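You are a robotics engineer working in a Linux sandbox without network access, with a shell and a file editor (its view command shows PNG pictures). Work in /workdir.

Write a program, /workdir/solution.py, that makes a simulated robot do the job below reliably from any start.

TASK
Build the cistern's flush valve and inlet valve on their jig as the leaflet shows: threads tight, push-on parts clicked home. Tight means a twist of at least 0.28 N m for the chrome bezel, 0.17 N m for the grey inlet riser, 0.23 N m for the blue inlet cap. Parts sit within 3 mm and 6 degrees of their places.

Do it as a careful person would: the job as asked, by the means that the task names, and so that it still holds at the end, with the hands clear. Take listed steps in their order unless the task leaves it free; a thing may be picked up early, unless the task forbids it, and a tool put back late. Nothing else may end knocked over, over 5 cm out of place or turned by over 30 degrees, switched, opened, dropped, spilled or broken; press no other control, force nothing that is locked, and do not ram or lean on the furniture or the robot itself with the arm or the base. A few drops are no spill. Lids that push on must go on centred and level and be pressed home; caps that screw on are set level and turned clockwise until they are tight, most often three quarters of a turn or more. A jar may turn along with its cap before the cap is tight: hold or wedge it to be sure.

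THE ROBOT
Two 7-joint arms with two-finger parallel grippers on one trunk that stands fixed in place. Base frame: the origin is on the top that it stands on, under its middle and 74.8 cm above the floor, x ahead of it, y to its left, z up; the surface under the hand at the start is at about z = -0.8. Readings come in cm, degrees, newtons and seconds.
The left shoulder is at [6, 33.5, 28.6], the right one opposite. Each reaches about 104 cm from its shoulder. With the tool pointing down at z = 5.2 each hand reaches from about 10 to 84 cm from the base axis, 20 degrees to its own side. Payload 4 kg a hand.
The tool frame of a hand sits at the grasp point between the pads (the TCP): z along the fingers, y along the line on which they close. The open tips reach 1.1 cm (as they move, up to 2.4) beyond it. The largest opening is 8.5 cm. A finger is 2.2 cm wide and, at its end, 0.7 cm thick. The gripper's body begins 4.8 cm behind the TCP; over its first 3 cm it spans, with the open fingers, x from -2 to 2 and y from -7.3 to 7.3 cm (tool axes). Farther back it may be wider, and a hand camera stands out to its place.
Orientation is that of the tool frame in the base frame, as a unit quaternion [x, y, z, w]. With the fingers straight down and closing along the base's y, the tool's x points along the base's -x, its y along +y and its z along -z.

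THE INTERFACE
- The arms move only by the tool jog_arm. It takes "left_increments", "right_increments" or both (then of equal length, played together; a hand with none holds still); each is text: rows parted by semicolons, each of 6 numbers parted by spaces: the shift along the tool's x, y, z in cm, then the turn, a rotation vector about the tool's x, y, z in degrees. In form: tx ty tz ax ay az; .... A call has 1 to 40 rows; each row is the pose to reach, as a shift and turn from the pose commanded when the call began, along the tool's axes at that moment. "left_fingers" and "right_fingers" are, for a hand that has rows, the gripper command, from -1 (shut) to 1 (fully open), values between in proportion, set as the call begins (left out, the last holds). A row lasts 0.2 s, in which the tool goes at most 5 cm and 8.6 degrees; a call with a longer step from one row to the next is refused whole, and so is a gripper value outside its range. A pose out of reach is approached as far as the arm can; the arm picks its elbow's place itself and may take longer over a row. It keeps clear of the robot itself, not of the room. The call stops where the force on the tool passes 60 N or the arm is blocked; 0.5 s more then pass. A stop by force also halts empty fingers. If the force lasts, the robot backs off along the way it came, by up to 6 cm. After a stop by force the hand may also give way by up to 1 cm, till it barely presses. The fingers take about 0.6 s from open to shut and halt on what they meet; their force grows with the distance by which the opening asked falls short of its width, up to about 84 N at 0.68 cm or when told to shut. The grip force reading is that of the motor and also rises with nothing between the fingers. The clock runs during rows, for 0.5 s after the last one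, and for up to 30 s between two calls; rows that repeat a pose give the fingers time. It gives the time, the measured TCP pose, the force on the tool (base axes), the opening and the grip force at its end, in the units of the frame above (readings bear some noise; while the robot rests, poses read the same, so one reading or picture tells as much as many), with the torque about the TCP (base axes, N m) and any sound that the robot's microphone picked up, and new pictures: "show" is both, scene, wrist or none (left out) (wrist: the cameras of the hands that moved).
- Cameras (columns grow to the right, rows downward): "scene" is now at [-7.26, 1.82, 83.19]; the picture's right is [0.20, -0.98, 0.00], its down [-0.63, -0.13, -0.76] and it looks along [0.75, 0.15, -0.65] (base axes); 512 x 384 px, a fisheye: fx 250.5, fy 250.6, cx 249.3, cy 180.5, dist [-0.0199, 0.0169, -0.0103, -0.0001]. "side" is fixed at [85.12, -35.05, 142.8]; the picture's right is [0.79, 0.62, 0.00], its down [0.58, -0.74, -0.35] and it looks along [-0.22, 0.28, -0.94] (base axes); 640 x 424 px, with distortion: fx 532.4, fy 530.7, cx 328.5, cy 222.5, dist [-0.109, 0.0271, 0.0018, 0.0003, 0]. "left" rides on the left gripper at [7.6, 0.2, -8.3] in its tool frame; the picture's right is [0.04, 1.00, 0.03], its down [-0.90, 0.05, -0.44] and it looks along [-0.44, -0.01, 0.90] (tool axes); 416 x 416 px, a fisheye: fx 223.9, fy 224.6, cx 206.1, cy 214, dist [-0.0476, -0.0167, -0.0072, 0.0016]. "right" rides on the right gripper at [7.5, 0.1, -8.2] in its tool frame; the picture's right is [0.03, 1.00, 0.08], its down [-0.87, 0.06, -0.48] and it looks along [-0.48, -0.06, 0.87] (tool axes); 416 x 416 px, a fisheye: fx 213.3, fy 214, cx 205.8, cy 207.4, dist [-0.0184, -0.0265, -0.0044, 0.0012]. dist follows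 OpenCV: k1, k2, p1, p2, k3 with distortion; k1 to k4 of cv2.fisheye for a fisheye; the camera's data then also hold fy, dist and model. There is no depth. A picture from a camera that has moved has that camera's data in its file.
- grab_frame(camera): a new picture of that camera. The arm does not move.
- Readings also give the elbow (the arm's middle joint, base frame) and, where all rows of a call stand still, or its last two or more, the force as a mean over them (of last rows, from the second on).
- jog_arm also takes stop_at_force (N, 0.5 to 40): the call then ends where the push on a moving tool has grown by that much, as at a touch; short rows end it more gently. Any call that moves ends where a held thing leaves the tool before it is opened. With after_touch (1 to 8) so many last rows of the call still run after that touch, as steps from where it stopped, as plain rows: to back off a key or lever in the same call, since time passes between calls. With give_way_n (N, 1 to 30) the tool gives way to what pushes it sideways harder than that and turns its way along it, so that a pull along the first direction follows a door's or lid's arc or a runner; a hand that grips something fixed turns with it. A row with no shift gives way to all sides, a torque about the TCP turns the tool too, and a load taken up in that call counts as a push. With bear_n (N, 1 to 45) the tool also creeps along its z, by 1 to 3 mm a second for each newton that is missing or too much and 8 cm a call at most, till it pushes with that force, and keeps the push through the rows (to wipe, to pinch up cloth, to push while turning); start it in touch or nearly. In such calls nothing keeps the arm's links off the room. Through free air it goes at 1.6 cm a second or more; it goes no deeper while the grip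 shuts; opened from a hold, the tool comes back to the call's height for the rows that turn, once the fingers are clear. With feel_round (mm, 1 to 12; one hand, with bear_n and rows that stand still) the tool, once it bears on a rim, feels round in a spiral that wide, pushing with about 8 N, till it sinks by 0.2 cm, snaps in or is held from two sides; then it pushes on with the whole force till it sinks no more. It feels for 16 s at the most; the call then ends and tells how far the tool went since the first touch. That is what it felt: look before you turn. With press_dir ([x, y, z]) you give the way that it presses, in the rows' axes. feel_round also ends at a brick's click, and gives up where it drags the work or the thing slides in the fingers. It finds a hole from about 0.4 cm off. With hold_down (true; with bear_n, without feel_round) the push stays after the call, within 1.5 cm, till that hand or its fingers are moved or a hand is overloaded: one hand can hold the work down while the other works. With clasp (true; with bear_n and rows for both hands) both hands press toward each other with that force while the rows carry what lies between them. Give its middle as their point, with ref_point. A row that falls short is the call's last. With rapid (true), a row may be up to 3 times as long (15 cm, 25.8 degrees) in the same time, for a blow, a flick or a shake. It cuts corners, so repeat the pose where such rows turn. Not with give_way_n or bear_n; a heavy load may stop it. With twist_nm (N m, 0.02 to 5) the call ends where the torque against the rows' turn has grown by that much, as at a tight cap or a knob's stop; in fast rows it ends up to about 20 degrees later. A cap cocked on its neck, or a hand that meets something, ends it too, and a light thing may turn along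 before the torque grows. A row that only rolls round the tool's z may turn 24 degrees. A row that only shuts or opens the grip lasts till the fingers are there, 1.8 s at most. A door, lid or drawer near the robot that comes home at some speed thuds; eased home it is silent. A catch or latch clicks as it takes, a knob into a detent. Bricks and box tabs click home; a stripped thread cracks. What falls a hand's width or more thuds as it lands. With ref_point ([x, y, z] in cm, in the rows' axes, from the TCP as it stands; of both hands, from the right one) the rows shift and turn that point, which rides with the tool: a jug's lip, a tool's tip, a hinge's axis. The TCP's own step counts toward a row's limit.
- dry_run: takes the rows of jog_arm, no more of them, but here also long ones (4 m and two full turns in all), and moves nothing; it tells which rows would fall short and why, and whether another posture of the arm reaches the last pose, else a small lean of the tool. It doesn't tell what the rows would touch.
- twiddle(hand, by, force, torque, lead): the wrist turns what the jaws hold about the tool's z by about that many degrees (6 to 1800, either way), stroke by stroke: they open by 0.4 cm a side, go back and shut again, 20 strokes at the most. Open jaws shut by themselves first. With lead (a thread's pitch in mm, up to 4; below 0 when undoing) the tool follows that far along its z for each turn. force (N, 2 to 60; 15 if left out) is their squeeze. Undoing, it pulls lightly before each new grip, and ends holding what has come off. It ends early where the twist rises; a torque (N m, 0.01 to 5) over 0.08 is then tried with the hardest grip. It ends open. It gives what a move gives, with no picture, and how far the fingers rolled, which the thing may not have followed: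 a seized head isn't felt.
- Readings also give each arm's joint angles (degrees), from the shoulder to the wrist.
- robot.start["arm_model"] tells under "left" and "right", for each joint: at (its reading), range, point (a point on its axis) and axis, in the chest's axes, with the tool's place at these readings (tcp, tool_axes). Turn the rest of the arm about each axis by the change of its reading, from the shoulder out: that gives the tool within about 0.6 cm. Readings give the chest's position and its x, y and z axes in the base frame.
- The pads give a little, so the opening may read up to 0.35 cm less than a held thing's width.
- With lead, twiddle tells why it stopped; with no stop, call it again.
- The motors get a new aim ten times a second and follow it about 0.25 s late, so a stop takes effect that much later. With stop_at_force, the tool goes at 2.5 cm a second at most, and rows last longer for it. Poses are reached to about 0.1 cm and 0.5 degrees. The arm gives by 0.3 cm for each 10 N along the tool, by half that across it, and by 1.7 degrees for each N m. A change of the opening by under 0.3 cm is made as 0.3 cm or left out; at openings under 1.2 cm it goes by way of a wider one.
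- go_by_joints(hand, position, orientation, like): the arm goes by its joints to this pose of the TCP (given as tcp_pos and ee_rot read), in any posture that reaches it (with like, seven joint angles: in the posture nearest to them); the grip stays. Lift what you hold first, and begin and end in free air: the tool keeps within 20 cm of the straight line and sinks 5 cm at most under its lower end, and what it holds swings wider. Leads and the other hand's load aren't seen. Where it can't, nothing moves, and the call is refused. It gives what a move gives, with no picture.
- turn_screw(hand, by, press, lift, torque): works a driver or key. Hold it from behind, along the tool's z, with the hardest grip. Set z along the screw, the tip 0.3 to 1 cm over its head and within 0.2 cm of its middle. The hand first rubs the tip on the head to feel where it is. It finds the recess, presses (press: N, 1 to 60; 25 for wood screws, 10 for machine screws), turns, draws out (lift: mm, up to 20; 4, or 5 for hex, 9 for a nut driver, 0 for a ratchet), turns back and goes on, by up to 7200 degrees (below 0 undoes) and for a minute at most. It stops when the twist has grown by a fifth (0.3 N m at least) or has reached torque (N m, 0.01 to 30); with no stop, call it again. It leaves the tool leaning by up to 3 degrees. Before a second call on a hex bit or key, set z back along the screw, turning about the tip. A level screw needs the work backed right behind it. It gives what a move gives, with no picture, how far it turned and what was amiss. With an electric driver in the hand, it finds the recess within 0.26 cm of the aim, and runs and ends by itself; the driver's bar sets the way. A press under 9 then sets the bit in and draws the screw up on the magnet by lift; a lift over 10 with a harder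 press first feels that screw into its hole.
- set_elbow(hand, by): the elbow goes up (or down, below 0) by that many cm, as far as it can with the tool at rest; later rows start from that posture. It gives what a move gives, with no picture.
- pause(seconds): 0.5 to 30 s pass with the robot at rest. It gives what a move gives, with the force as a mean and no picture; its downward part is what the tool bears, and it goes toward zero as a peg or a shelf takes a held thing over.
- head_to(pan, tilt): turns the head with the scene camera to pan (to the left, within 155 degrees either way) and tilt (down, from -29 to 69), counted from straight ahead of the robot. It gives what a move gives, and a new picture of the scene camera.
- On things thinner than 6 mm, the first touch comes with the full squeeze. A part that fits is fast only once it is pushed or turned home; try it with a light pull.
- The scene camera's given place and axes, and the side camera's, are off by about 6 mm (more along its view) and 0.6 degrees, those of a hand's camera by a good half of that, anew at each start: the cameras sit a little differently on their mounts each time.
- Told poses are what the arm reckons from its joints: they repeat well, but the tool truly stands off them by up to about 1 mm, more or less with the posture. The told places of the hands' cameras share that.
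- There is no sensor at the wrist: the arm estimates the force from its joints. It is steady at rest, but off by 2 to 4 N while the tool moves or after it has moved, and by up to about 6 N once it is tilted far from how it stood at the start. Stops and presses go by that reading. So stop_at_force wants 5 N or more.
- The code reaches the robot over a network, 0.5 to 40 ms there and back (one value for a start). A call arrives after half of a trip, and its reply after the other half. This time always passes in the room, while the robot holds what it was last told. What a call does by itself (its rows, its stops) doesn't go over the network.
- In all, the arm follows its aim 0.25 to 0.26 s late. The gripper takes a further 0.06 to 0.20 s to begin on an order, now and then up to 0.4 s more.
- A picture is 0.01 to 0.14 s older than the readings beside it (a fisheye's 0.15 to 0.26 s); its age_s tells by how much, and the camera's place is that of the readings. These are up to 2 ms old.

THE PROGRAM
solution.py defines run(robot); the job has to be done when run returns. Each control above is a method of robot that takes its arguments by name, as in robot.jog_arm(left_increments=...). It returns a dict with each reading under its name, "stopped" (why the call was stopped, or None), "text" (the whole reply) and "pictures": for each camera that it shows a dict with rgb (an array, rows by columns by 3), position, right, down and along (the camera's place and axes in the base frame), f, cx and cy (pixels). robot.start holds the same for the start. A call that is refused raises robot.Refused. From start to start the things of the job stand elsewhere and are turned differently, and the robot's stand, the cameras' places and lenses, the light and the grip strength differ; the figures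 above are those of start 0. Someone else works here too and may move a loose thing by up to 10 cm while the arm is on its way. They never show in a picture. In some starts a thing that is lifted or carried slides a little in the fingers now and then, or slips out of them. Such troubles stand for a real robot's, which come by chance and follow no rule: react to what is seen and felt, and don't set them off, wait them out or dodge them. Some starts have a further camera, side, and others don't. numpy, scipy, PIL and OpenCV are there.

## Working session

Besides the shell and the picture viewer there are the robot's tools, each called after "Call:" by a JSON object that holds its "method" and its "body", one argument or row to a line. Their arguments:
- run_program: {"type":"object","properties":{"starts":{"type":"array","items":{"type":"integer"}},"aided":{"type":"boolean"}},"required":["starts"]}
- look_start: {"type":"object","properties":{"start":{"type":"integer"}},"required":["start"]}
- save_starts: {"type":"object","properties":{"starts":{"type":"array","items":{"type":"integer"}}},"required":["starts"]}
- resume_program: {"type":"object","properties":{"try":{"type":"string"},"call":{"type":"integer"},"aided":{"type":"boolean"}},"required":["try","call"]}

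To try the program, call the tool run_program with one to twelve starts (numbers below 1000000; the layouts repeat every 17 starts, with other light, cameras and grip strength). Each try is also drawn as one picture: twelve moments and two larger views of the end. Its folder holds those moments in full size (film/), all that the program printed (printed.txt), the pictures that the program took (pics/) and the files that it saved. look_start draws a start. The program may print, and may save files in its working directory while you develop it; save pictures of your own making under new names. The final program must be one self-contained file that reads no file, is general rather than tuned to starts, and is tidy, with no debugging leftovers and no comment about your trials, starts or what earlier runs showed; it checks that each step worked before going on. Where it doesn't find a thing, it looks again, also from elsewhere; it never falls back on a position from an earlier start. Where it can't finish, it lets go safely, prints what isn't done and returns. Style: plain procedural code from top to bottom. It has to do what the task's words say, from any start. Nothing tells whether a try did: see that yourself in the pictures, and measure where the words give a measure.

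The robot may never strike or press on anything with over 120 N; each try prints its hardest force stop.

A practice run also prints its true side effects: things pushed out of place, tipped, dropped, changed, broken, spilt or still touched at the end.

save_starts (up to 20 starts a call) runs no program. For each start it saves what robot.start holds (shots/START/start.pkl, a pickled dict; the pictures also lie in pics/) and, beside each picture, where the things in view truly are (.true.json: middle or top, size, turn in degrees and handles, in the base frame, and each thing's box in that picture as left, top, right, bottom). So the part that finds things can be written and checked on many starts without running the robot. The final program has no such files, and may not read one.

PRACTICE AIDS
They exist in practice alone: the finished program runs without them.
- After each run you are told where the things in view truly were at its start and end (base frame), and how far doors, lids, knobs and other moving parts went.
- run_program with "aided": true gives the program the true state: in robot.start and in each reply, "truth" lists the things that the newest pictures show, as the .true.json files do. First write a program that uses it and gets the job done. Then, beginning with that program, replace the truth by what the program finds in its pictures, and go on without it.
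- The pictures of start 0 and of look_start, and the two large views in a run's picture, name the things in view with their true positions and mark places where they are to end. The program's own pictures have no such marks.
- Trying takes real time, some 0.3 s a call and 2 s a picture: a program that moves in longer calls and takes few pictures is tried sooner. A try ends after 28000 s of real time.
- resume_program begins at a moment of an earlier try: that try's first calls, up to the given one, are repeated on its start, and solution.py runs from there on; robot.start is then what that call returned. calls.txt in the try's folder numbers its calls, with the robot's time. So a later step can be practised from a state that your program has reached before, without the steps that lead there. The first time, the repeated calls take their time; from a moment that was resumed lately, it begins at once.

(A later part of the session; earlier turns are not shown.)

```bash
cd /workdir/dev; cat p8_mount.py p9_run.py
```

```text
# ---------------------------------------------------------------- mounting

# The parts that click home, with the openings at which the finger tips can press on their top rims.
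CLICKING = {"seat": 3.8, "tower": 2.1, "ring": 2.8}

# The parts that screw on: how far over its home each one's thread takes, the twist (N m) that it needs,
# and the grip force with which it is turned.
THREADS = {"bezel": (0.55, 0.28, 24.0), "riser": (0.55, 0.17, 48.0), "cap": (0.5, 0.23, 50.0)}
SWEEP, TURN_STEP = 150, 25

# With these parts the finger tips land on a rim so far over the home, and the part drops the rest.
TIPS_LAND = {"gasket": 0.35, "seal": 0.6, "button": 0.65}

# These parts bear on the seal, which creases under a push too light to feel, so they go no lower than this
# over their homes. The tube has to touch the seal as it is let go, or it may bounce out.
LOWEST = {"tube": -0.16, "float": 0.6}


def proud(name):
    """How far over its home the part comes to rest before it is fastened."""
    return THREADS[name][0] if name in THREADS else 0.1 * (name in CLICKING)


def open_catches():
    """How many catches of the mounted parts have not been heard to click, or have sprung again."""
    return max(0, sum(name in CLICKING for name in world["mounted"]) - world["clicks"])


def stack_on(boss):
    """The boss with all that is built on it, as a body whose origin is under the boss."""
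    rings = [(0,) + ring[1:] for ring in JIG["rings"] if ring[0] == boss]
    rings += [(0, 0, low + HOMES[name][1], high + HOMES[name][1], inner, outer)
              for name in world["mounted"] if HOMES[name][0] == boss for low, high, inner, outer in RINGS[name]]
    return {"rings": rings, "boxes": []}


def sight_home(name, view, screens):
    """Where the part's home is in this view, going by the top of the stack that it goes on."""
    boss, height = HOMES[name]
    stack = stack_on(boss)
    top = max(ring[3] for ring in stack["rings"])
    stack["rings"] = [ring for ring in stack["rings"] if ring[3] > top - 4.0]
    pose = (from_body(world["jig"], [boss, 0, 0]), np.eye(3), world["scale"])
    pose = fit([view], stack, pose, (0.15, 0.15, 0.01, 0, 0, 0, 0), screens, reaches=(5, 4, 3, 2, 1.5))
    return {"foot": from_body(pose, [0, 0, height]), "axis": UP, "score": edge_score([view], stack, pose, screens)}


def insert(hand, position, axes, entry):
    """Lowers the load into its home. Where it lands on a rim instead, it is lifted and tried a little aside.

    The tries spread farther along the tool's x, where the camera is less sure.
    The squeezed diaphragm may bind halfway down its short pin; that will do, for the cap takes it the rest.
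    """
    offsets = [0.125 * ((a - 0.4) * level(0) + b * level(60)) for a in range(-5, 6) for b in range(-5, 6)]
    offsets.sort(key=lambda offset: np.hypot(offset[0] + 0.07, 1.4 * offset[1]))
    name = world["held"][hand]["name"]
    stages = ((entry - 0.5, 0.15), (1.0, 0.3), (LOWEST.get(name, -0.6), 0.15))
    glide(hand, position + (entry + 0.4) * UP, axes, step=1.5)
    for count, offset in enumerate(offsets[:32]):
        glide(hand, np.r_[(position + axes @ offset)[:2], aim_of(hand)[0][2]])
        if all(creep(hand, position[2] + height, step) for height, step in stages):
            if name in LOWEST:
                return
            raise Trouble("it finds no seat")
        slack = min(0.22 + 0.015 * count, 0.38) if name == "diaphragm" else 0.38
        if pose_of(hand)[0][2] < position[2] + slack:
            return
        back_off(hand, pose_of(hand)[0][2] + 0.25)
    raise Trouble("it does not go in")


def sight_tube(views, with_float):
    """The mounted tube's place. It stands loose on the soft seal, so it may lean."""
    flange, body = RINGS["tube"][1], body_of("tube")
    rider = [(0, 0, low + flange[1], high + flange[1], inner, outer) for low, high, inner, outer in RINGS["float"]]
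    body["rings"] = body["rings"][2:] + (rider if with_float else body["rings"][1:2])
    stub, screens = flange[0] * world["scale"], world["screens"]
    pivot = home_of("tube")["foot"] + stub * UP
    axes = [UP] + [unit(UP + slope * level(way)) for slope in (0.07, 0.14, 0.21) for way in range(0, 360, 30)]
    poses = [fit(views, body, pose_from({"foot": pivot - stub * axis, "axis": axis}), (0.1, 0.1, 0.05, 2, 2, 0, 0),
                 screens, pivot=pivot) for axis in axes]
    foot, frame, _ = max(poses, key=lambda pose: edge_score(views, body, pose, screens))
    return {"foot": foot, "axis": frame[:, 2]}


def at_home(name, views, above):
    """The part's place if the views show it so far above its home, by outline and colour. Or None.

    The tube, and the float on it, may still lean; that is mended later.
    The bare boss has much the gasket's outline, so the gasket has to show its colour all round.
    """
    screens, body, home = screens_for(name), body_of(name), home_of(name)
    if name in ("tube", "float"):
        home = sight_tube(views, name == "float")
        home["foot"] += (HOMES[name][1] - HOMES["tube"][1]) * world["scale"] * home["axis"]
    home["foot"] += above * UP
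    pose = fit(views, body, pose_from(home), (0.15, 0.15, 0.1, 1.5, 1.5, 0, 0), screens)
    part = {"foot": pose[0], "axis": pose[1][:, 2]}
    shown = colour_share(name, part, views, [view["free"] for view in views])
    share = colour_share(name, part, views, [likeness(view, name) for view in views]) / max(shown, 0.3)
    part["score"] = edge_score(views, body, pose, screens) * (share > 0.8 if name == "gasket" else min(1, 2.5 * share))
    centred = np.linalg.norm(pose[0] - home["foot"]) < 0.45 and angle_between(part["axis"], home["axis"]) < 6
    return part if centred and part["score"] > 0.27 else None


def settle_gasket(hand, rim):
    """Helps a gasket home that clings to a finger or lies askew. At rim, the finger tips touch the boss.

    The shut fingers are dipped into the boss, which strips the gasket off; then they nudge it to the middle.
    """
    above, axes = aim_of(hand)
    for _ in range(2):
        part = at_home("gasket", [look(hand)], 0.0)
        if part and part["score"] > 0.55:
            return
        glide(hand, rim + 1.0 * UP, width=0.3, step=1.5, hold=2)
        creep(hand, rim[2] - 0.9, 0.3)
        glide(hand, rim + 0.2 * UP)
        set_fingers(hand, 1.3)
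        for way in range(0, 720, 90):
            glide(hand, rim + 0.2 * UP + (shape("gasket")[0, 2] - 1.62) * axes @ level(way))
        glide(hand, rim + 0.2 * UP)
        glide(hand, above, step=1.5)


def put_in(hand):
    """Takes the load to its home and lets it go there."""
    load = world["held"][hand]
    name, down = load["name"], plan_mounting(hand, load)
    if down is None:
        raise Trouble("the hand cannot take it to the jig as it holds it")
    travel(hand, down["position"] + down["rise"] * UP, down["axes"])
    view = look(hand)
    sight_load(hand, view)
    check_grip(hand)
    home = sight_home(name, view, [(body_of(name), pose_from(held_part(hand)))])
    position, axes = holding(load, home, down["axes"])
    above = proud(name) + TIPS_LAND.get(name, 0.0)
    position += above * UP
    if name == "bezel":
        # Held firmly as its thread takes, the bezel would lever the tower off its catch.
        glide(hand, position + 1.1 * UP, axes, step=1.5)
        creep(hand, position[2] + 0.3)
    else:
        insert(hand, position, axes, entry_height(name) - above)
        position = pose_of(hand)[0]
        back_off(hand, position[2] + 0.15 * (name == "gasket"))
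    release(hand, down["width"], 4.5)
    if name == "gasket":
        settle_gasket(hand, position)
    set_fingers(hand, 8.5)
    if not at_home(name, [look(hand)], proud(name)):
        raise Trouble("it does not sit as it should")
    world["parts"][name] = home_of(name)
    world["mounted"].append(name)
    draw_back()


def go_over(name, width, tips, sweep=0):
    """Takes a hand over a mounted part. Returns it and its pose with the finger tips so far over the part's foot.

    From there the wrist has room to turn clockwise by the sweep.
    """
    foot, rise = home_of(name)["foot"], length(name) - tips + 3.5
    load, plans = {"name": name, "width": width}, []
    for hand in HANDS:
        solids = [solid for solid in obstacles(hand) if np.linalg.norm((solid[0] - foot)[:2]) > 1]
        strokes = [stroke(hand, foot + (tips + tip_reach(width)) * UP, tool_axes(heading), rise, load, solids)
                   for heading in range(0, 360, 15)]
        for i in range(24):
            passed = [strokes[i - k] for k in range(sweep // 15 + 1)]
            if all(passed) and passed[0]["joints"][6] * world["arms"][hand]["sense"][6] < 160 - sweep:
                effort = np.abs(passed[0]["joints"] - joints_of(hand))
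                score = min(map(score_of, passed)) - effort[:6].max() / 100 - effort[6] / 900
                plans.append(dict(passed[0], score=score))
    if not plans:
        raise Trouble("no hand gets over it")
    hand, position, axes = (max(plans, key=score_of)[key] for key in ("hand", "position", "axes"))
    set_fingers(hand, 8.5)
    travel(hand, position + rise * UP, axes)
    return hand, position + sight_home(name, look(hand), ())["foot"] - foot, axes


def settle_seal():
    """Sees by its patch of colour that the seal lies in the middle of the seat.

    With one side on the rim, its other side catches in the bore; then it is pinched crosswise and lifted in.
    """
    width = 2 * shape("seal")[0, 3]
    hand, position, axes = go_over("seal", width, TIPS_LAND["seal"] + 0.05, SWEEP)
    view, grid = look(hand), plane_grid(position, 3.5, 0.1, home_of("seal")["foot"][2] + length("seal"))
    patch = grid[plane_map([view], [likeness(view, "seal")], grid) > 0.2]
    if len(patch) < 200:
        world["mounted"].remove("seal")
        raise Trouble("it is not in the seat")
    offset = (patch.mean(axis=0) - position) * [1, 1, 0]
    if np.linalg.norm(offset) > 0.3:
        axes = max(about("z", -np.arange(SWEEP)) @ axes, key=lambda way: abs(way[:, 0] @ offset))
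        glide(hand, position + offset + 2.0 * UP, axes, width=width + 1.8)
        glide(hand, position + offset, step=1.0)
        set_fingers(hand, width - GRIPS["seal"][3])
        for stop in (offset + 0.6 * UP, 0.6 * UP, 0.1 * UP):
            glide(hand, position + stop)
        for clearance in (0.3, 1.8):
            set_fingers(hand, width + clearance)
        raise Trouble("it lay askew and is checked again")


def straighten_tube():
    """Sees that the tube stands upright. If it leans, it is lifted a little, which lets the seal spring back flat."""
    width = 2 * shape("tube")[-1, 3]
    for limit in (2.5, 3.2, 4.0):
        hand, position, axes = go_over("tube", width, 7.0 * world["scale"], SWEEP)
        axis = sight_tube([look(hand)], "float" in world["mounted"])["axis"]
        if angle_between(axis, UP) < limit:
            return
        glide(hand, position, max(about("z", -np.arange(SWEEP)) @ axes, key=lambda way: abs(way[:, 1] @ axis)))
        for clearance in (2.0, 1.0, -1.0):
            set_fingers(hand, width + clearance)
        glide(hand, position + 0.7 * UP, step=0.4, hold=5)
        creep(hand, position[2])
        for fingers in (width + 0.6, 8.5):
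            set_fingers(hand, fingers)
        draw_back()
    raise Trouble("the tube leans")


def bear_down(hand, position, axes, free, depth):
    """Aims deeper against what the tool rests on. The arm gives sideways, too; this keeps the push straight."""
    here, facing = pose_of(hand)
    aside = (0.7 * (position - here) + 0.025 * (force_on(hand) - free)) * [1, 1, 0]
    return shift(hand, aside - depth * UP, 0.7 * turn_of(axes @ facing.T))


def push_until_click(hand, position, axes, free):
    for _ in range(26):
        enough = not open_catches() or (force_on(hand) - free)[2] > 50
        if enough or bear_down(hand, position, axes, free, 0.2)["stopped"]:
            break


def press(name):
    """Presses on the part's rim with the finger tips, harder and harder, until all catches have clicked."""
    width = CLICKING[name] * world["scale"]
    hand, position, axes = go_over(name, width, length(name))
    glide(hand, position + 2.0 * UP, axes, width=width, hold=2)
    glide(hand, position + 0.6 * UP, axes)
    free = force_on(hand)
    if creep(hand, position[2] - 0.8):
        raise Trouble("the fingers do not meet it")
    push_until_click(hand, position, axes, free)
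    glide(hand, position + 0.8 * UP, axes, step=0.5)
    draw_back()


def push_tower():
    """Pushes the tower home by its wall, for a push on the parts on top of it does not close its catch."""
    width = 2 * shape("tower")[0, 3]
    hand, position, axes = go_over("tower", width, 8.0 * world["scale"])
    glide(hand, position, axes, width=width + 1.0, step=1.5)
    free = force_on(hand)
    set_fingers(hand, width - 1.0)
    push_until_click(hand, *pose_of(hand), free)
    shift(hand, 0.9 * (pose_of(hand)[0] - aim_of(hand)[0]))
    set_fingers(hand, width + 1.0)
    draw_back()


def take_off_ring():
    """Lays the ring aside to be turned over: it looks alike from both sides, but clicks only the right way up."""
    print("The ring does not click, so it is turned over.")
    radius, tips = np.array(GRIPS["ring"][:2]) * world["scale"]
    hand, position, axes = go_over("ring", 2 * radius, tips + proud("ring"))
    glide(hand, position, axes, width=2 * radius + 1.0, step=1.5)
    set_fingers(hand, 2 * radius - GRIPS["ring"][3])
    world["mounted"].remove("ring")
    world["held"][hand] = dict(in_tool(world["parts"].pop("ring"), position, axes), name="ring", width=2 * radius)
    draw_back()
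    set_down(hand, 0)
    world["parts"]["ring"] = other_way_up("ring", world["parts"]["ring"])


def turn_once(hand, free, width, on_tower):
    """Turns what the fingers grip by one sweep, or until it resists, and opens them. Returns the twist at the end.

    A pull or a slight side load springs the tower's catch, so there the hand pushes lightly and gives way sideways.
    """
    gripped, clockwise = pose_of(hand), world["arms"][hand]["sense"] * np.eye(7)[6]
    for depth in (0.2,) if on_tower else (0.3, 0.25):
        bear_down(hand, *gripped, free, depth)
    idle = twist_on(hand)
    for _ in range(SWEEP // TURN_STEP):
        position, axes = aim_of(hand)
        if on_tower:
            position = np.r_[pose_of(hand)[0][:2], position[2]]
        go_joints(hand, posture_for(hand, position, axes) + TURN_STEP * clockwise)
        lag = turn_of(pose_of(hand)[1] @ aim_of(hand)[1].T)[2]
        if lag > 1.1 or twist_on(hand) - idle > 0.45 or open_catches():
            break
    shift(hand, 0.4 * (pose_of(hand)[0] - aim_of(hand)[0]))
    twist = twist_on(hand)
    set_fingers(hand, width)
    return twist - twist_on(hand)


def screw(name):
    """Turns the part clockwise, stroke by stroke. Returns whether it has borne well over the twist that it needs.

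    The grip is so light that the pads slip before the thread can suffer. It grows while they slip too early.
    """
    (radius, tips), (_, needed, grip) = np.array(GRIPS[name][:2]) * world["scale"], THREADS[name]
    hand, position, axes = go_over(name, 2 * radius, tips + proud(name) / 2, SWEEP)
    glide(hand, position, axes, width=2 * radius + 1.0, step=1.5)
    squeeze, twists, tight = 0.55, [0.0] * 4, False
    while len(twists) < 20 and not tight and not open_catches():
        go_joints(hand, posture_for(hand, position, axes))
        free = force_on(hand)
        set_fingers(hand, 2 * radius - squeeze)
        if abs(opening(hand) - 2 * radius) > 0.45 or grip_force(hand) < 5.0:
            set_fingers(hand, 2 * radius + 1.0)
            raise Trouble("the fingers do not hold it")
        position += 0.02 * (force_on(hand) - free) * [1, 1, 0]
        gripped_with = grip_force(hand)
        twists.append(turn_once(hand, free, 2 * radius + 1.0, name == "bezel"))
        tight = twists[-1] > 2 * needed + 0.05 or sorted(twists)[-4] > 1.15 * needed + 0.02
        if min(twists[-2:]) > 0.12 or len(twists) > 14:
            grip *= 1.35
        squeeze = min(1.3, squeeze + (grip - gripped_with) / 130)
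    draw_back()
    if tight:
        print("The %s is tight: it has borne %.2f N m." % (name, max(twists)))
    return tight


def fasten(name):
    """Clicks a mounted part home or screws it tight, as it needs. A catch that has sprung is closed again."""
    if name == "seal":
        settle_seal()
    if open_catches() and name in CLICKING:
        press(name)
    if open_catches() and "tower" in world["mounted"]:
        push_tower()
    if open_catches() and name == "ring":
        take_off_ring()
    if not open_catches() and name in THREADS and not screw(name):
        raise Trouble("it is not tight yet")
    if open_catches():
        raise Trouble("a catch has not clicked home yet")
    if name in THREADS and not at_home(name, [look(world["retreat"][0])], 0.0):
        world["mounted"].remove(name)
        raise Trouble("it does not sit as it should after the turning")


# ---------------------------------------------------------------- the job

def views_of(spot, turn):
    """Pictures of a spot from three sides; where room is short, from other sides or by the other arm."""
    hands = sorted(HANDS, key=lambda hand: abs(np.linalg.norm((spot - world["arms"][hand]["shoulder"])[:2]) - 48))
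    views = []
    for hand, sides in itertools.product(hands, ((-110, 0, 110), (-55, 55, 180))):
        if len(views) < 2:
            views += close_ups(hand, spot, zip(np.add(turn, sides), (0, 20, 0)), 16)
    return views


def look_around(spot=None):
    """Pictures of a spot or of the whole bench, taken well above anything that may stand there.

    With each trouble they are taken from other sides.
    """
    fixtures, turn = world["fixtures"], 27 * len(world["shunned"]) % 70 - 27
    world["fixtures"] = fixtures + [block([45, 0, world["bench"]], np.eye(3), [60, 70, 12.5])]
    world["fixtures"] += [drum(foot, foot + 12 * UP, 6.0) for foot in (home_of(n)["foot"] for n in world["mounted"])]
    try:
        for hand in HANDS:
            high = raised(hand, joints_of(hand), world["bench"] + 18.0)
            if high is not None and pose_of(hand)[0][2] < world["bench"] + 18.0:
                glide(hand, forward(hand, high)[2][0])
            set_fingers(hand, 8.5)
        views = [] if spot is None else views_of(spot, turn)
        return views if len(views) > 1 else views + overview("left", turn) + overview("right", turn)
    finally:
        world["fixtures"] = fixtures


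def find_again(name):
    """Seeks a part round the place where it was last, then all over the bench, and looks at it from close by.

    The wide search never proposes one spot twice in a row, for something there may only look like the part.
    """
    last = world["parts"].get(name)
    spot = None if last is None else np.r_[middle_of(name, last)[:2], world["bench"]]
    best = {"score": 0.0}
    for half in (14, 4):
        if spot is not None:
            views = look_around(spot)
            seated = name == world["next"] and at_home(name, views, proud(name) / 2)
            best = max(best, search(name, views, spot, half) or best, seated or best, key=score_of)
            if best is seated:
                world["parts"][name] = home_of(name)
                return world["mounted"].append(name)
        sure = best["score"] > 0.5 + 0.02 * len(world["shunned"])
        if half == 4 or sure and np.linalg.norm((middle_of(name, best) - spot)[:2]) < 7:
            break
        if sure:
            spot, best = middle_of(name, best), dict(best, score=0.35)
        else:
            far = search(name, look_around(), world["jig"][0], 55, but=world["proposed"])
            spot = world["proposed"] = far and middle_of(name, far)
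    if best["score"] < 0.3:
        raise Trouble("the %s is not to be seen" % name)
    if either_way_up(name) and last and best["axis"] @ last["axis"] < -0.5:
        best = other_way_up(name, best)
    world["parts"][name] = best


def let_go(hand):
    load = world["held"][hand]
    width = load["width"] - 1.7 if load["name"] == "gasket" else max(load["width"], opening(hand)) + 0.8
    release(hand, width, 0.5)


def free_hand(hand):
    """Gets rid of the load: sets it down if it is still held, or notes that it is lost."""
    load = world["held"][hand]
    if grips_load(hand):
        world["parts"].pop(load["name"], None)
        draw_back()
        set_down(hand, 0 if abs(load["axis"][2]) > 0.25 else LYING[load["name"]])
    else:
        let_go(hand)


def recover():
    """After trouble: empties the hands, draws them back and looks for the part that was being handled."""
    for hand in list(world["held"]):
        free_hand(hand)
    draw_back()
    if world["handled"] not in world["mounted"]:
        find_again(world["handled"])


def persist(step, name):
    """Repeats a step until it reports that it is done, and recovers from what goes wrong in it."""
    world.update(handled=name, shunned=[], proposed=None)
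    troubles, sound = 0, name in world["parts"]
    for _ in range(20):
        try:
            if not sound:
                recover()
            sound = True
            if step(name):
                return
        except Trouble as trouble:
            print("At the %s: %s." % (name, trouble))
            world["shunned"].append(world["posture"])
            troubles, sound = troubles + 1, False
            if troubles > 7:
                break
    raise Trouble("no way was found to deal with the %s" % name)


def confirm(name):
    """Takes a closer look at a part that the survey has not shown clearly."""
    if world["parts"][name]["score"] < 0.4:
        find_again(name)
    return True


def clear_jig_of(name):
    """Moves a part away that lies so near the jig that the valves would later hem it in."""
    hemmed_in = gets_hemmed_in(name)
    if hemmed_in:
        put_aside(name)
    return not hemmed_in


def build_in(name):
    """Mounts and fastens a part, or first stands it where it can be taken from above."""
    if name not in world["mounted"]:
        grip = None if parts_on(name) else plan_direct(name)
        if grip is None:
            put_aside(name)
            return False
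        if name in ("float", "tower"):
            straighten_tube()
        pick(grip)
        put_in(grip["hand"])
    fasten(name)
    return name in world["mounted"]


def stand_clear():
    """Lets go of what is still held, on a free spot or else on what is under it, and takes both arms away."""
    for hand in list(world["held"]):
        try:
            free_hand(hand)
        except Trouble:
            if grips_load(hand):
                lower(hand, np.r_[pose_of(hand)[0][:2], world["bench"]])
            let_go(hand)
    draw_back()
    for hand in HANDS:
        park(hand)


def run(robot):
    world.clear()
    world.update({"robot": robot, "now": robot.start, "aims": {}, "held": {}, "parts": {}, "mounted": [],
                  "clicks": 0, "retreat": None, "posture": np.zeros(7), "shunned": [], "next": None,
                  "room": ROOM, "bench": -0.4, "scale": 0.97, "mounts": {hand: np.zeros(6) for hand in HANDS}})
    world["arms"] = {hand: measure_arm(hand) for hand in HANDS}
    to_do = list(HOMES)
    try:
        views = survey()
        for name in SEARCH_ORDER:
            part = search(name, views, world["jig"][0], 55)
            if part:
                world["parts"][name] = part
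        for step, name in itertools.product((confirm, clear_jig_of), HOMES):
            persist(step, name)
        while to_do:
            world["next"] = to_do[0]
            persist(build_in, to_do[0])
            print("The %s is in place." % to_do.pop(0))
    except Exception as trouble:
        print("Stopped: %s. Not done: %s." % (trouble, ", ".join(to_do)))
    try:
        stand_clear()
    except Trouble as trouble:
        print("The arms are not parked: %s." % trouble)
```

```bash
cd /workdir/dev; cat clean.py t_c1.py lp.py sheet.py; sed -n 196,212p p4_room.py; for s in 1053 1069 1081 1082; do echo == $s; cat ../runs/070_start$s/printed.txt; ls ../runs/070_start$s/pics | wc -l; done
```

```text
# rebuilds the world of a clean run from its pics (needs shots/START/start.pkl)
exec(open('/workdir/dev/off.py').read())
class Clean:
    def __init__(s,run):
        s.run=run; s.start=pickle.load(open('/workdir/shots/%s/start.pkl'%run.split('start')[1],'rb'))
        s.F={int(os.path.basename(f).split('_')[0]):f for f in glob.glob(f'/workdir/runs/{run}/pics/*.png')}; s.F.pop(0); s.K=sorted(s.F)
        world['robot']=types.SimpleNamespace(start=s.start); world['now']=s.start; world['arms']={h:measure_arm(h) for h in HANDS}
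        s.m={}
        for h in HANDS:
            p,R=pose_of(h); c=s.start['pictures'][h]; s.m[h]=((np.array(c['position'])-p)@R,R.T@np.column_stack([c['right'],c['down'],c['along']]))
        world.update(mounted=[],next=None,clicks=0,retreat=None,posture=np.zeros(7),proposed=None)
        f='/workdir/dev/cw_%s.pkl'%run
        if not os.path.exists(f): s.survey(); pickle.dump({k:v for k,v in world.items() if k not in('robot','now')},open(f,'wb'))
        world.update(pickle.load(open(f,'rb')))
    def view(s,k,width=8.5):
        f=s.F[k]; h=f.split('_')[-1][:-4]; c=json.load(open(f[:-3]+'json')); c['rgb']=cv2.imread(f)[...,::-1].copy()
        R=np.column_stack([c['right'],c['down'],c['along']])@s.m[h][1].T; p=np.array(c['position'])-R@s.m[h][0]
        world['now']=dict(world['now'],**{h+'_tcp_pos':p,h+'_ee_rot':Rotation.from_matrix(R).as_quat(),h+'_width':width})
        v=make_view(h,c); v['rgb']=c['rgb']; return v
    def survey(s):
        seq=[]; n=0
        for k in s.K:
            h=s.F[k].split('_')[-1][:-4]; n+=bool(seq) and h!=seq[-1][1]; z=json.load(open(s.F[k][:-3]+'json'))['position'][2]
            if n>2 or z<17 or n==2 and sum(x[1]=='left' for x in seq)>=10: break
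            seq.append((k,h))
        V=[s.view(k) for k,h in seq]; world['wood']={h:measure_wood([v for v in V[:8] if v['hand']==h]) for h in HANDS}
        jig=find_jig(V[:8]); map_room(V[:8],jig); H=[]
        for h in reversed(HANDS): world['mounts'][h],z=calibrate([v for v in V if v['hand']==h],jig[0]); H.append(z)
        world['bench']=np.mean(H); jig=(np.r_[jig[0][:2],world['bench']],jig[1],jig[2])
        for _ in range(4): jig=fit(V,JIG,jig,(0.5,0.5,0,0,0,2,0.02),reaches=(6,4,3,2,1.5,1.5))
        map_room(V,jig)
        for name in SEARCH_ORDER:
            p=search(name,V,jig[0],55)
            if p: world['parts'][name]=p
    def built(s,upto):
        for n in list(HOMES)[:list(HOMES).index(upto)]: world['parts'][n]=home_of(n); world['mounted'].append(n)
        world['clicks']=sum(n in CLICKING for n in world['mounted']); world['next']=upto
exec(open('/workdir/dev/clean.py').read())
C=Clean('067_start1069'); print(world['parts']['cap'],world['bench'],world['scale']); C.built('cap')
V=[C.view(k) for k in (1240,1246,1253)]; spot=np.array([22,14,world['bench']])
print([ (v['tcp']+16*v['tool'][:,2]) for v in V]); spot=V[0]['tcp']+16*V[0]['tool'][:,2]
p=search('cap',V,spot,14); print('search',p)
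name='cap'; images, screens = [likeness(view, name) for view in V], screens_for(name)
for axis in (UP,None,-UP):
    places=lying_places(name,V,images,spot,14,screens) if axis is None else standing_places(name,V,images,spot,14,axis)
    r=sorted((rate(name,q,V,images,screens) for q in places),key=score_of)[-1]; print(axis,polish(name,r,V,images,screens))
world['parts']['cap']=p; v=C.view(1258,5.1); q=sight('cap',[v]); print('sight',q); s=search('cap',[v],middle_of('cap',q),3); print('search1',s)
tile([overlay(w,[(body_of('cap'),pose_from(x))]) for w,x in zip(V+[v,v],[p]*3+[q,s])],5,'/tmp/t.png')
import glob,json,sys,numpy as np
np.set_printoptions(precision=1,suppress=True)
run,a,b=sys.argv[1],int(sys.argv[2]),int(sys.argv[3]); zmax=float(sys.argv[4]) if len(sys.argv)>4 else 30
T={int(l.split()[0]):l.split()[1] for l in open(f'../runs/{run}/calls.txt')}
for f in sorted(glob.glob(f'../runs/{run}/pics/*.json'),key=lambda f:int(f.split('/')[-1].split('_')[0])):
    k=int(f.split('/')[-1].split('_')[0])
    if 'true' in f or not a<=k<=b: continue
    j=json.load(open(f)); p=np.array(j['position'])
    if p[2]<zmax: print(f.split('/')[-1][:-5],p,np.round(j['along'],2),end=' | ')
import sys,cv2,numpy as np
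d=sys.argv[1]; names=sys.argv[2].split(','); cols=int(sys.argv[3]) if len(sys.argv)>3 else 4
crop=[int(v) for v in sys.argv[4].split(',')] if len(sys.argv)>4 else None
import glob
ims=[]
for n in names:
    f=sorted(glob.glob(f'/workdir/runs/{d}*/pics/{n}_*.png') if '_start' not in d else glob.glob(f'/workdir/runs/{d}/pics/{n}_*.png'))[0]
    im=cv2.imread(f)
    if crop: im=im[crop[1]:crop[3],crop[0]:crop[2]]
    im=cv2.resize(im,(400,400),interpolation=cv2.INTER_CUBIC)
    cv2.putText(im,f.split('/')[-1],(5,20),0,0.6,(0,0,255),2)
    ims.append(im)
while len(ims)%cols: ims.append(ims[0]*0)
cv2.imwrite('/tmp/t.png',np.vstack([np.hstack(ims[i:i+cols]) for i in range(0,len(ims),cols)]))
def close_ups(hand, spot, sides, nearest):
    """Pictures of a spot from those sides that the hand can get to, as near as there is room."""
    outward, views = bearing(spot - world["arms"][hand]["shoulder"]), []
    for heading, wished in sides:
        for lean, farther in itertools.product((wished, 0, 35, 50), (0, 3, 6, 10, 14)):
            axes = tool_axes(outward + heading, lean)
            position = spot - (nearest + farther) * axes[:, 2]
            posture = inverse(hand, position, axes)
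            if posture is not None and arm_gaps(hand, posture, obstacles(hand)).min() > 1.2:
                try:
                    travel(hand, position, axes)
                except Trouble:
                    continue
                views.append(look(hand))
                break
    return views

== 1053
The gasket is in place.
The seat is in place.
The seal is in place.
The tube is in place.
The float is in place.
The tower is in place.
The bezel is tight: it has borne 1.18 N m.
The bezel is in place.
The ring is in place.
The button is in place.
The riser is tight: it has borne 0.58 N m.
The riser is in place.
The cup is in place.
The filter is in place.
The diaphragm is in place.
At the cap: the cap slipped out of the fingers.
At the cap: the cap lies otherwise than it seemed.
At the cap: the cap lies otherwise than it seemed.
At the cap: the cap lies otherwise than it seemed.
At the cap: the cap lies otherwise than it seemed.
At the cap: the cap lies otherwise than it seemed.
At the cap: the cap lies otherwise than it seemed.
At the cap: the cap lies otherwise than it seemed.
Stopped: no way was found to deal with the cap. Not done: cap.
258
== 1069
The gasket is in place.
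The seat is in place.
The seal is in place.
The tube is in place.
The float is in place.
At the tower: the tower slipped out of the fingers.
At the tower: the tower is not to be seen.
At the tower: the tower is not to be seen.
At the tower: the tower is not to be seen.
At the tower: the tower is not to be seen.
At the tower: the tower is not to be seen.
At the tower: the tower is not to be seen.
At the tower: the tower is not to be seen.
Stopped: no way was found to deal with the tower. Not done: tower, bezel, ring, button, riser, cup, filter, diaphragm, cap.
310
== 1081
The gasket is in place.
At the seat: the fingers do not hold the seat.
The seat is in place.
The seal is in place.
The tube is in place.
The float is in place.
At the tower: the fingers do not hold the tower.
At the tower: the tower slipped out of the fingers.
At the tower: the tower slipped out of the fingers.
At the tower: no hand can get at the tower.
At the tower: no hand can get at the tower.
At the tower: no hand can get at the tower.
At the tower: no hand can get at the tower.
At the tower: no hand can get at the tower.
Stopped: no way was found to deal with the tower. Not done: tower, bezel, ring, button, riser, cup, filter, diaphragm, cap.
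230
== 1082
The gasket is in place.
At the seat: it does not go in.
At the seat: it does not go in.
At the seat: it does not go in.
At the seat: it does not go in.
At the seat: it does not go in.
At the seat: it does not go in.
At the seat: it does not go in.
At the seat: it does not go in.
Stopped: no way was found to deal with the seat. Not done: seat, seal, tube, float, tower, bezel, ring, button, riser, cup, filter, diaphragm, cap.
172
```

Call:
{"method": "save_starts", "body": {
  "starts": [1081,1082]
}}

```text
shots/1081: start.pkl, pics/000_scene.true.json, pics/000_right.true.json, pics/000_left.true.json, pics/000_side.true.json
shots/1082: start.pkl, pics/000_scene.true.json, pics/000_right.true.json, pics/000_left.true.json, pics/000_side.true.json
```

```bash
cd /workdir/dev; cat p1_arm.py p2_motion.py
```

```text
# ---------------------------------------------------------------- the arms' kinematics

def measure_arm(hand):
    """Link lengths, side offsets and joint senses, from the arm model turned back to zero."""
    start = world["robot"].start
    model = start["arm_model"][hand]
    turn, shift, points, axes = np.eye(3), np.array(start["chest position"], float), [], []
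    for at, point, axis in zip(model["at"], np.array(model["point"]), np.array(model["axis"])):
        points.append(turn @ point + shift)
        axes.append(turn @ axis)
        turn = turn @ turned(-at * unit(axis))
        shift = points[-1] - turn @ point
    tcp = turn @ model["tcp"] + shift
    return {"shoulder": np.array([points[0][0], points[0][1], points[1][2]]),
            "upper": np.array([0.0, points[2][1] - points[0][1], points[3][2] - points[1][2]]),
            "fore": np.array([0.0, points[4][1] - points[2][1], points[5][2] - points[3][2]]),
            "hand": tcp[2] - points[5][2],
            "sense": np.sign(np.sum(axes, axis=1)),
            "tool": np.round(turn @ np.array(model["tool_axes"]).T),
            "range": np.array(model["range"])}


def forward(hand, joints):
    """Elbow, wrist, TCP and tool axes for rows of joint angles."""
    arm = world["arms"][hand]
    q = (np.atleast_2d(joints) * arm["sense"]).T
    turn = about("z", q[0]) @ about("y", q[1])
    elbow = arm["shoulder"] + turn @ arm["upper"]
    turn = turn @ about("z", q[2]) @ about("y", q[3])
    wrist = elbow + turn @ arm["fore"]
    turn = turn @ about("z", q[4]) @ about("y", q[5]) @ about("z", q[6]) @ arm["tool"]
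    return elbow, wrist, wrist + arm["hand"] * turn[:, :, 2], turn


def inverse(hand, position, axes, like=np.zeros(7)):
    """Joint angles that give this pose with room to move, the elbow up and the arm rolled like this. Or None."""
    arm = world["arms"][hand]
    upper, fore = arm["upper"], arm["fore"]
    swivel, usual_roll = (like * arm["sense"])[[2, 4]]
    d = position - arm["hand"] * axes[:, 2] - arm["shoulder"]
    a = 2 * upper[2] * fore[2]
    b = 2 * upper[1] * fore[2] * np.sin(np.radians(swivel))
    c = d @ d - upper @ upper - fore @ fore - 2 * upper[1] * fore[1] * np.cos(np.radians(swivel))
    if abs(c) >= np.hypot(a, b):
        return None
    bend = np.degrees(np.arctan2(b, a) + np.arccos(c / np.hypot(a, b)))
    elbow = about("z", swivel) @ about("y", bend)
    v = upper + elbow @ fore
    out = np.hypot(d[0], d[1])
    if out < abs(v[1]) + 6.0:
        return None
    pan = bearing(d) - np.degrees(np.arcsin(v[1] / out))
    lift = np.degrees(np.arctan2(np.sqrt(out ** 2 - v[1] ** 2), d[2]) - np.arctan2(v[0], v[2]))
    m = (about("z", pan) @ about("y", lift) @ elbow).T @ axes @ arm["tool"].T
    roll = bearing(m[:, 2])
    pitch = np.degrees(np.arccos(np.clip(m[2, 2], -1, 1)))
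    spin = bearing([-m[2, 0], m[2, 1]])
    if abs(roll - usual_roll) > 110:
        roll, pitch, spin = wrap(roll + 180), -pitch, wrap(spin + 180)
    q = np.array([wrap(pan), lift, swivel, bend, roll, pitch, spin]) * arm["sense"]
    spare = np.array([[50, 50], [10, 10], [10, 10], [16, 4], [10, 10], [6, 6], [12, 12]])
    if np.any(q < arm["range"][:, 0] + spare[:, 0]) or np.any(q > arm["range"][:, 1] - spare[:, 1]):
        return None
    return q


# ---------------------------------------------------------------- keeping clear of things

def hand_balls(width):
    """Balls (x, y, z, radius) in the tool frame that stand for fingers, gripper and cameras."""
    half, tip = width / 2, tip_reach(width)
    balls = [(8.3, 0, -10, 2.3), (5.3, 0, -11.5, 1.3), (-4.2, 0, -10, 2.6), (0, 0, -6.8, 2.0),
             (0, 0, -11.5, 3.9), (0, 0, -17, 4.7), (0, 0, -22, 4.7), (0, 0, -27, 4.9), (6.2, 0, -16, 2.5)]
    for s in (-1, 1):
        balls += [(x, s * (half + 0.37), tip - 0.37, 0.37) for x in (-0.75, -0.25, 0.25, 0.75)]
        balls += [(x, s * (half + 0.55), tip - back, 0.6) for x in (-0.55, 0.55) for back in (1.1, 1.9, 2.7)]
        balls += [(0, s * (half + 0.8), tip - 3.6, 1.1), (0, s * (half + 1.4), tip - 5.2, 1.7),
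                  (0, s * (half / 2 + 3.4), -5.5, 1.9), (0, s * 5.5, -7.5, 2.0),
                  (0, s * 2.2, -6.8, 2.0), (6.2, s * 3.0, -16, 2.5)]
    return np.array(balls, float)


def part_balls(name, foot, axis):
    """Small balls all over a part's skin."""
    points = [radius * level(angle) + z * UP for low, high, _, radius in shape(name)
              for z in np.linspace(low, high, int((high - low) / 2.5) + 2) for angle in range(0, 360, 45)]
    return np.c_[foot + np.array(points) @ swing(UP, axis).T, np.full(len(points), 0.2)]


def placed(balls, position, axes):
    """Tool-frame balls in the base frame, for one pose or a stack of poses."""
    centres = balls[:, :3] @ np.swapaxes(axes, -1, -2) + np.asarray(position)[..., None, :]
    radii = np.broadcast_to(balls[:, 3:], centres.shape[:-1] + (1,))
    return np.concatenate([centres, radii], axis=-1).reshape(-1, 4)


def limb_balls(hand, joints):
    elbow, wrist, _, _ = forward(hand, joints)
    shoulder = world["arms"][hand]["shoulder"]
    centres = np.vstack([elbow + s * (end - elbow) for end in (shoulder, wrist) for s in np.linspace(0, 1, 6)])
    return np.c_[centres, np.full(len(centres), 5.8)]


def block(centre, axes, half):
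    return np.array(centre, float), axes, np.array(half, float), False


def drum(start, end, radius):
    start, end = np.array(start, float), np.array(end, float)
    half = np.array([radius, radius, np.linalg.norm(end - start) / 2])
    return (start + end) / 2, swing(UP, unit(end - start)), half, True


def part_solids(name, foot, axis, margin=0.0):
    return [drum(foot + low * axis, foot + high * axis, radius + margin) for low, high, _, radius in shape(name)]


def parked(hand):
    """The posture in which an arm stands up over its own base, clear of the other arm and of the walls."""
    return np.array([-15.0 if hand == "left" else 15.0, 0, 0, 45, 0, 105, 0]) * world["arms"][hand]["sense"]


def obstacles(hand, ignore=(), mate_joints=None):
    """All that this hand has to keep clear of, but for the bench top. The other arm counts as parked."""
    head_post = [drum([0, 0, -2], [0, 0, 8], 5.9), block([-2.5, 0, 9.5], np.eye(3), [10.2, 3.4, 2.5]),
                 drum([-1, 0, 10], [-20, 0, 85], 5.0)]
    solids = head_post + world["fixtures"]
    for name, part in world["parts"].items():
        if name not in ignore:
            solids += part_solids(name, part["foot"], part["axis"], 0.15)
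    mate = other(hand)
    shoulder = world["arms"][mate]["shoulder"]
    elbow, wrist, tcp, _ = forward(mate, parked(mate) if mate_joints is None else mate_joints)
    solids += [drum(shoulder * [1, 1, 0] - UP, shoulder, 6.0), drum(shoulder, elbow[0], 6.5),
               drum(elbow[0], wrist[0], 7.0), drum(wrist[0], tcp[0], 9.0),
               block(shoulder * [1, 1, 0], np.eye(3), [5.5, 5.5, 1.0])]
    return solids


def gaps(balls, solids):
    """The distance of each ball from each solid, a row for each solid."""
    rows = []
    for centre, axes, half, is_round in solids:
        local = np.abs((balls[:, :3] - centre) @ axes)
        if is_round:
            local[:, 0], local[:, 1] = np.hypot(local[:, 0], local[:, 1]), 0.0
        over = local - half
        rows.append(np.linalg.norm(np.maximum(over, 0), axis=1) + np.minimum(over.max(axis=1), 0))
    return np.array(rows) - balls[:, 3]


def over_bench(balls):
    return (balls[:, 2] - balls[:, 3]).min() - world["bench"]


def arm_gaps(hand, joints, solids):
    """How near arm, hand and load come in these postures to each of the solids, and to the bench."""
    _, _, tcp, axes = forward(hand, joints)
    own = hand_balls(opening(hand))
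    load = world["held"].get(hand)
    if load:
        own = np.vstack([own, part_balls(load["name"], load["foot"], load["axis"])])
    balls = np.vstack([placed(own, tcp, axes), limb_balls(hand, joints)])
    return np.r_[gaps(balls, solids).min(axis=1), over_bench(balls)]


# ---------------------------------------------------------------- moving

def note(reply):
    """Keeps the readings of a reply and counts the catches heard; a part that has left the hand is trouble."""
    world["now"], heard = reply, str(reply.get("heard"))
    world["clicks"] += heard.count("snap") - heard.count("pop")
    for load in world["held"].values():
        if "left the tool" in (reply["stopped"] or ""):
            load["lost"] = True
            raise Trouble("the %s slipped out of the fingers" % load["name"])
    return reply


def pose_of(hand):
    now = world["now"]
    return np.array(now[hand + "_tcp_pos"], float), Rotation.from_quat(now[hand + "_ee_rot"]).as_matrix()


def joints_of(hand):
    return np.array(world["now"][hand + "_joint angles"], float)


def force_on(hand):
    return np.array(world["now"][hand + "_contact_force"], float)


def twist_on(hand):
    return world["now"][hand + "_ft_torque"][2]


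def opening(hand):
    return world["now"][hand + "_width"]


def grip_force(hand):
    return world["now"][hand + "_gripper_force"]


def wait(seconds=0.5):
    return note(world["robot"].pause(seconds=seconds))


def aim_of(hand):
    """The pose last commanded, from which rows count. The tool stands a little off it, anew after each move."""
    return world["aims"].get(hand) or pose_of(hand)


def play(hand, rows, width=None, **options):
    """Plays rows of shifts and turns that are given in base axes."""
    (position, axes), rows = aim_of(hand), np.asarray(rows, float)
    steps = np.c_[rows[:, :3] @ axes, rows[:, 3:] @ axes]
    options[hand + "_increments"] = "; ".join(" ".join("%.4f" % v for v in step) for step in steps)
    if width is not None:
        options[hand + "_fingers"] = float(np.clip(width / 4.25 - 1, -1, 1))
    try:
        reply = world["robot"].jog_arm(**options)
    except world["robot"].Refused as refusal:
        raise Trouble("a move was refused: %s" % refusal)
    world["aims"][hand] = None if reply["stopped"] else (position + rows[-1, :3], turned(rows[-1, 3:]) @ axes)
    return note(reply)


def shift(hand, by, turn=(0, 0, 0), step=3.0, hold=0, **options):
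    """A straight move, in rows of at most step cm, with so many still rows at its end.

    Empty fingers that come off what they pressed on are stopped as if they had lost it, and go on.
    """
    count = int(np.clip(np.ceil(max(np.linalg.norm(by) / step, np.linalg.norm(turn) / 6.0)), 1, 40 - hold))
    share = np.r_[np.arange(1, count + 1) / count, np.ones(hold)]
    here, facing = aim_of(hand)
    reply = play(hand, np.outer(share, np.r_[by, turn]), **options)
    if "left the tool" in (reply["stopped"] or ""):
        reply = glide(hand, here + by, turned(turn) @ facing, step=step, hold=hold, **options)
    return reply


def glide(hand, position, axes=None, **options):
    """A straight move to a pose."""
    here, facing = aim_of(hand)
    turn = np.zeros(3) if axes is None else turn_of(axes @ facing.T)
    return shift(hand, position - here, turn, **options)


def set_fingers(hand, width):
    return play(hand, np.zeros((2, 6)), width=width)


def trace(hand, goal):
    """Leads the tool by rows along the way that it takes on the straight line in joint space."""
    start = joints_of(hand)
    _, _, spots, frames = forward(hand, np.linspace(start, goal, int(np.abs(goal - start).sum() / 4) + 2)[1:])
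    for first in range(0, len(spots), 40):
        here, facing = aim_of(hand)
        reply = play(hand, np.c_[spots - here, turn_of(frames @ facing.T)][first:first + 40], rapid=True)
        if reply["stopped"]:
            break
    return reply


def go_joints(hand, goal):
    """Goes along the straight line in joint space, in pieces."""
    start = joints_of(hand)
    pieces = int((np.abs(goal - start) / [50, 50, 50, 50, 50, 50, 140]).max()) + 1
    for joints in np.linspace(start, goal, pieces + 1)[1:]:
        _, _, tcp, axes = forward(hand, joints)
        try:
            reply = world["robot"].go_by_joints(hand=hand, position=tcp[0].tolist(), like=joints.tolist(),
                                                orientation=Rotation.from_matrix(axes[0]).as_quat().tolist())
            world["aims"][hand] = None if reply["stopped"] else (tcp[0], axes[0])
        except world["robot"].Refused:
            reply = trace(hand, joints)
        if note(reply)["stopped"]:
            raise Trouble("the arm was stopped on its way: %s" % reply["stopped"])


def raised(hand, joints, height):
    """The posture that holds the tool as it is, but at least this high; drawn in if need be."""
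    _, _, tcp, axes = forward(hand, joints)
    if tcp[0, 2] >= height:
        return joints
    inward = unit((world["arms"][hand]["shoulder"] - tcp[0]) * [1, 1, 0])
    for draw in (0, 3, 6, 10, 15, 20):
        posture = inverse(hand, np.r_[tcp[0, :2], height] + draw * inward, axes[0], joints)
        if posture is not None:
            return posture
    return None


def ways_between(hand, start, goal):
    """Lists of postures from start to goal: higher and higher, then also by way of the open middle."""
    ways = [[start, raised(hand, start, height), raised(hand, goal, height), goal]
            for height in (-10, 12, 18, 24, 30, 36, 42, 50)]
    side = np.sign(world["arms"][hand]["shoulder"][1])
    middles = [inverse(hand, np.array([x, side * y, z]), tool_axes(0)) for x, y, z in ((42, 0, 40), (32, 8, 28))]
    return ways + [way[:2] + [np.r_[middle[:6], (start[6] + goal[6]) / 2]] + way[2:]
                   for middle in middles if middle is not None for way in ways]


def lack_of_room(hand, way, solids, wanted):
    """By how much the way comes nearer to the solids than wanted; without bound if it is not safe."""
    if any(stop is None for stop in way):
        return np.inf
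    samples = np.vstack([np.linspace(a, b, int(np.abs(b - a).max() / 2.0) + 2) for a, b in zip(way, way[1:])])
    room = arm_gaps(hand, samples, solids)
    return (wanted - room).max() if np.all(room >= np.minimum(wanted, 0.6)) else np.inf


def sidestep(hand, joints, solids, wanted):
    """The posture a little aside and above from which the way up is clearest."""
    _, _, tcp, axes = forward(hand, joints)
    steps = [inverse(hand, tcp[0] + far * (level(way) + 0.7 * UP), axes[0], joints)
             for far in (2, 5) for way in range(0, 360, 45)]
    steps = [joints] + [step for step in steps if step is not None]
    return min(steps, key=lambda step: lack_of_room(hand, [joints, step, raised(hand, step, 30)], solids, wanted))


def route(hand, goal):
    """Takes the arm to a posture by the first way that stays well clear of everything known, or else the clearest."""
    start = joints_of(hand)
    solids = obstacles(hand, mate_joints=joints_of(other(hand)))
    wanted = np.minimum(2.5, arm_gaps(hand, [start, goal], solids) - 0.25)
    least_lack, best_way = np.inf, None
    for aside in (False, True):
        ends = [sidestep(hand, end, solids, wanted) if aside else end for end in (start, goal)]
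        for way in ways_between(hand, *ends):
            lack = lack_of_room(hand, [start] + way + [goal], solids, wanted)
            if lack < least_lack:
                least_lack, best_way = lack, [start] + way + [goal]
            if lack <= 0:
                break
        if best_way:
            break
    else:
        raise Trouble("there is no clear way for the %s arm" % hand)
    for a, b in zip(best_way, best_way[1:]):
        if np.abs(b - a).max() > 0.2:
            go_joints(hand, b)


def park(hand):
    if np.abs(joints_of(hand) - parked(hand)).max() > 12:
        route(hand, parked(hand))


def posture_for(hand, position, axes):
    joints = inverse(hand, position, axes)
    if joints is None:
        raise Trouble("the %s hand does not reach %s" % (hand, np.round(position, 1)))
    return joints


def travel(hand, position, axes):
    """Takes the hand to a pose in free air, which is kept as the one to draw back to."""
    world["retreat"], world["posture"] = None, posture_for(hand, position, axes)
    park(other(hand))
    route(hand, world["posture"])
    world["retreat"] = (hand, position[2])
```

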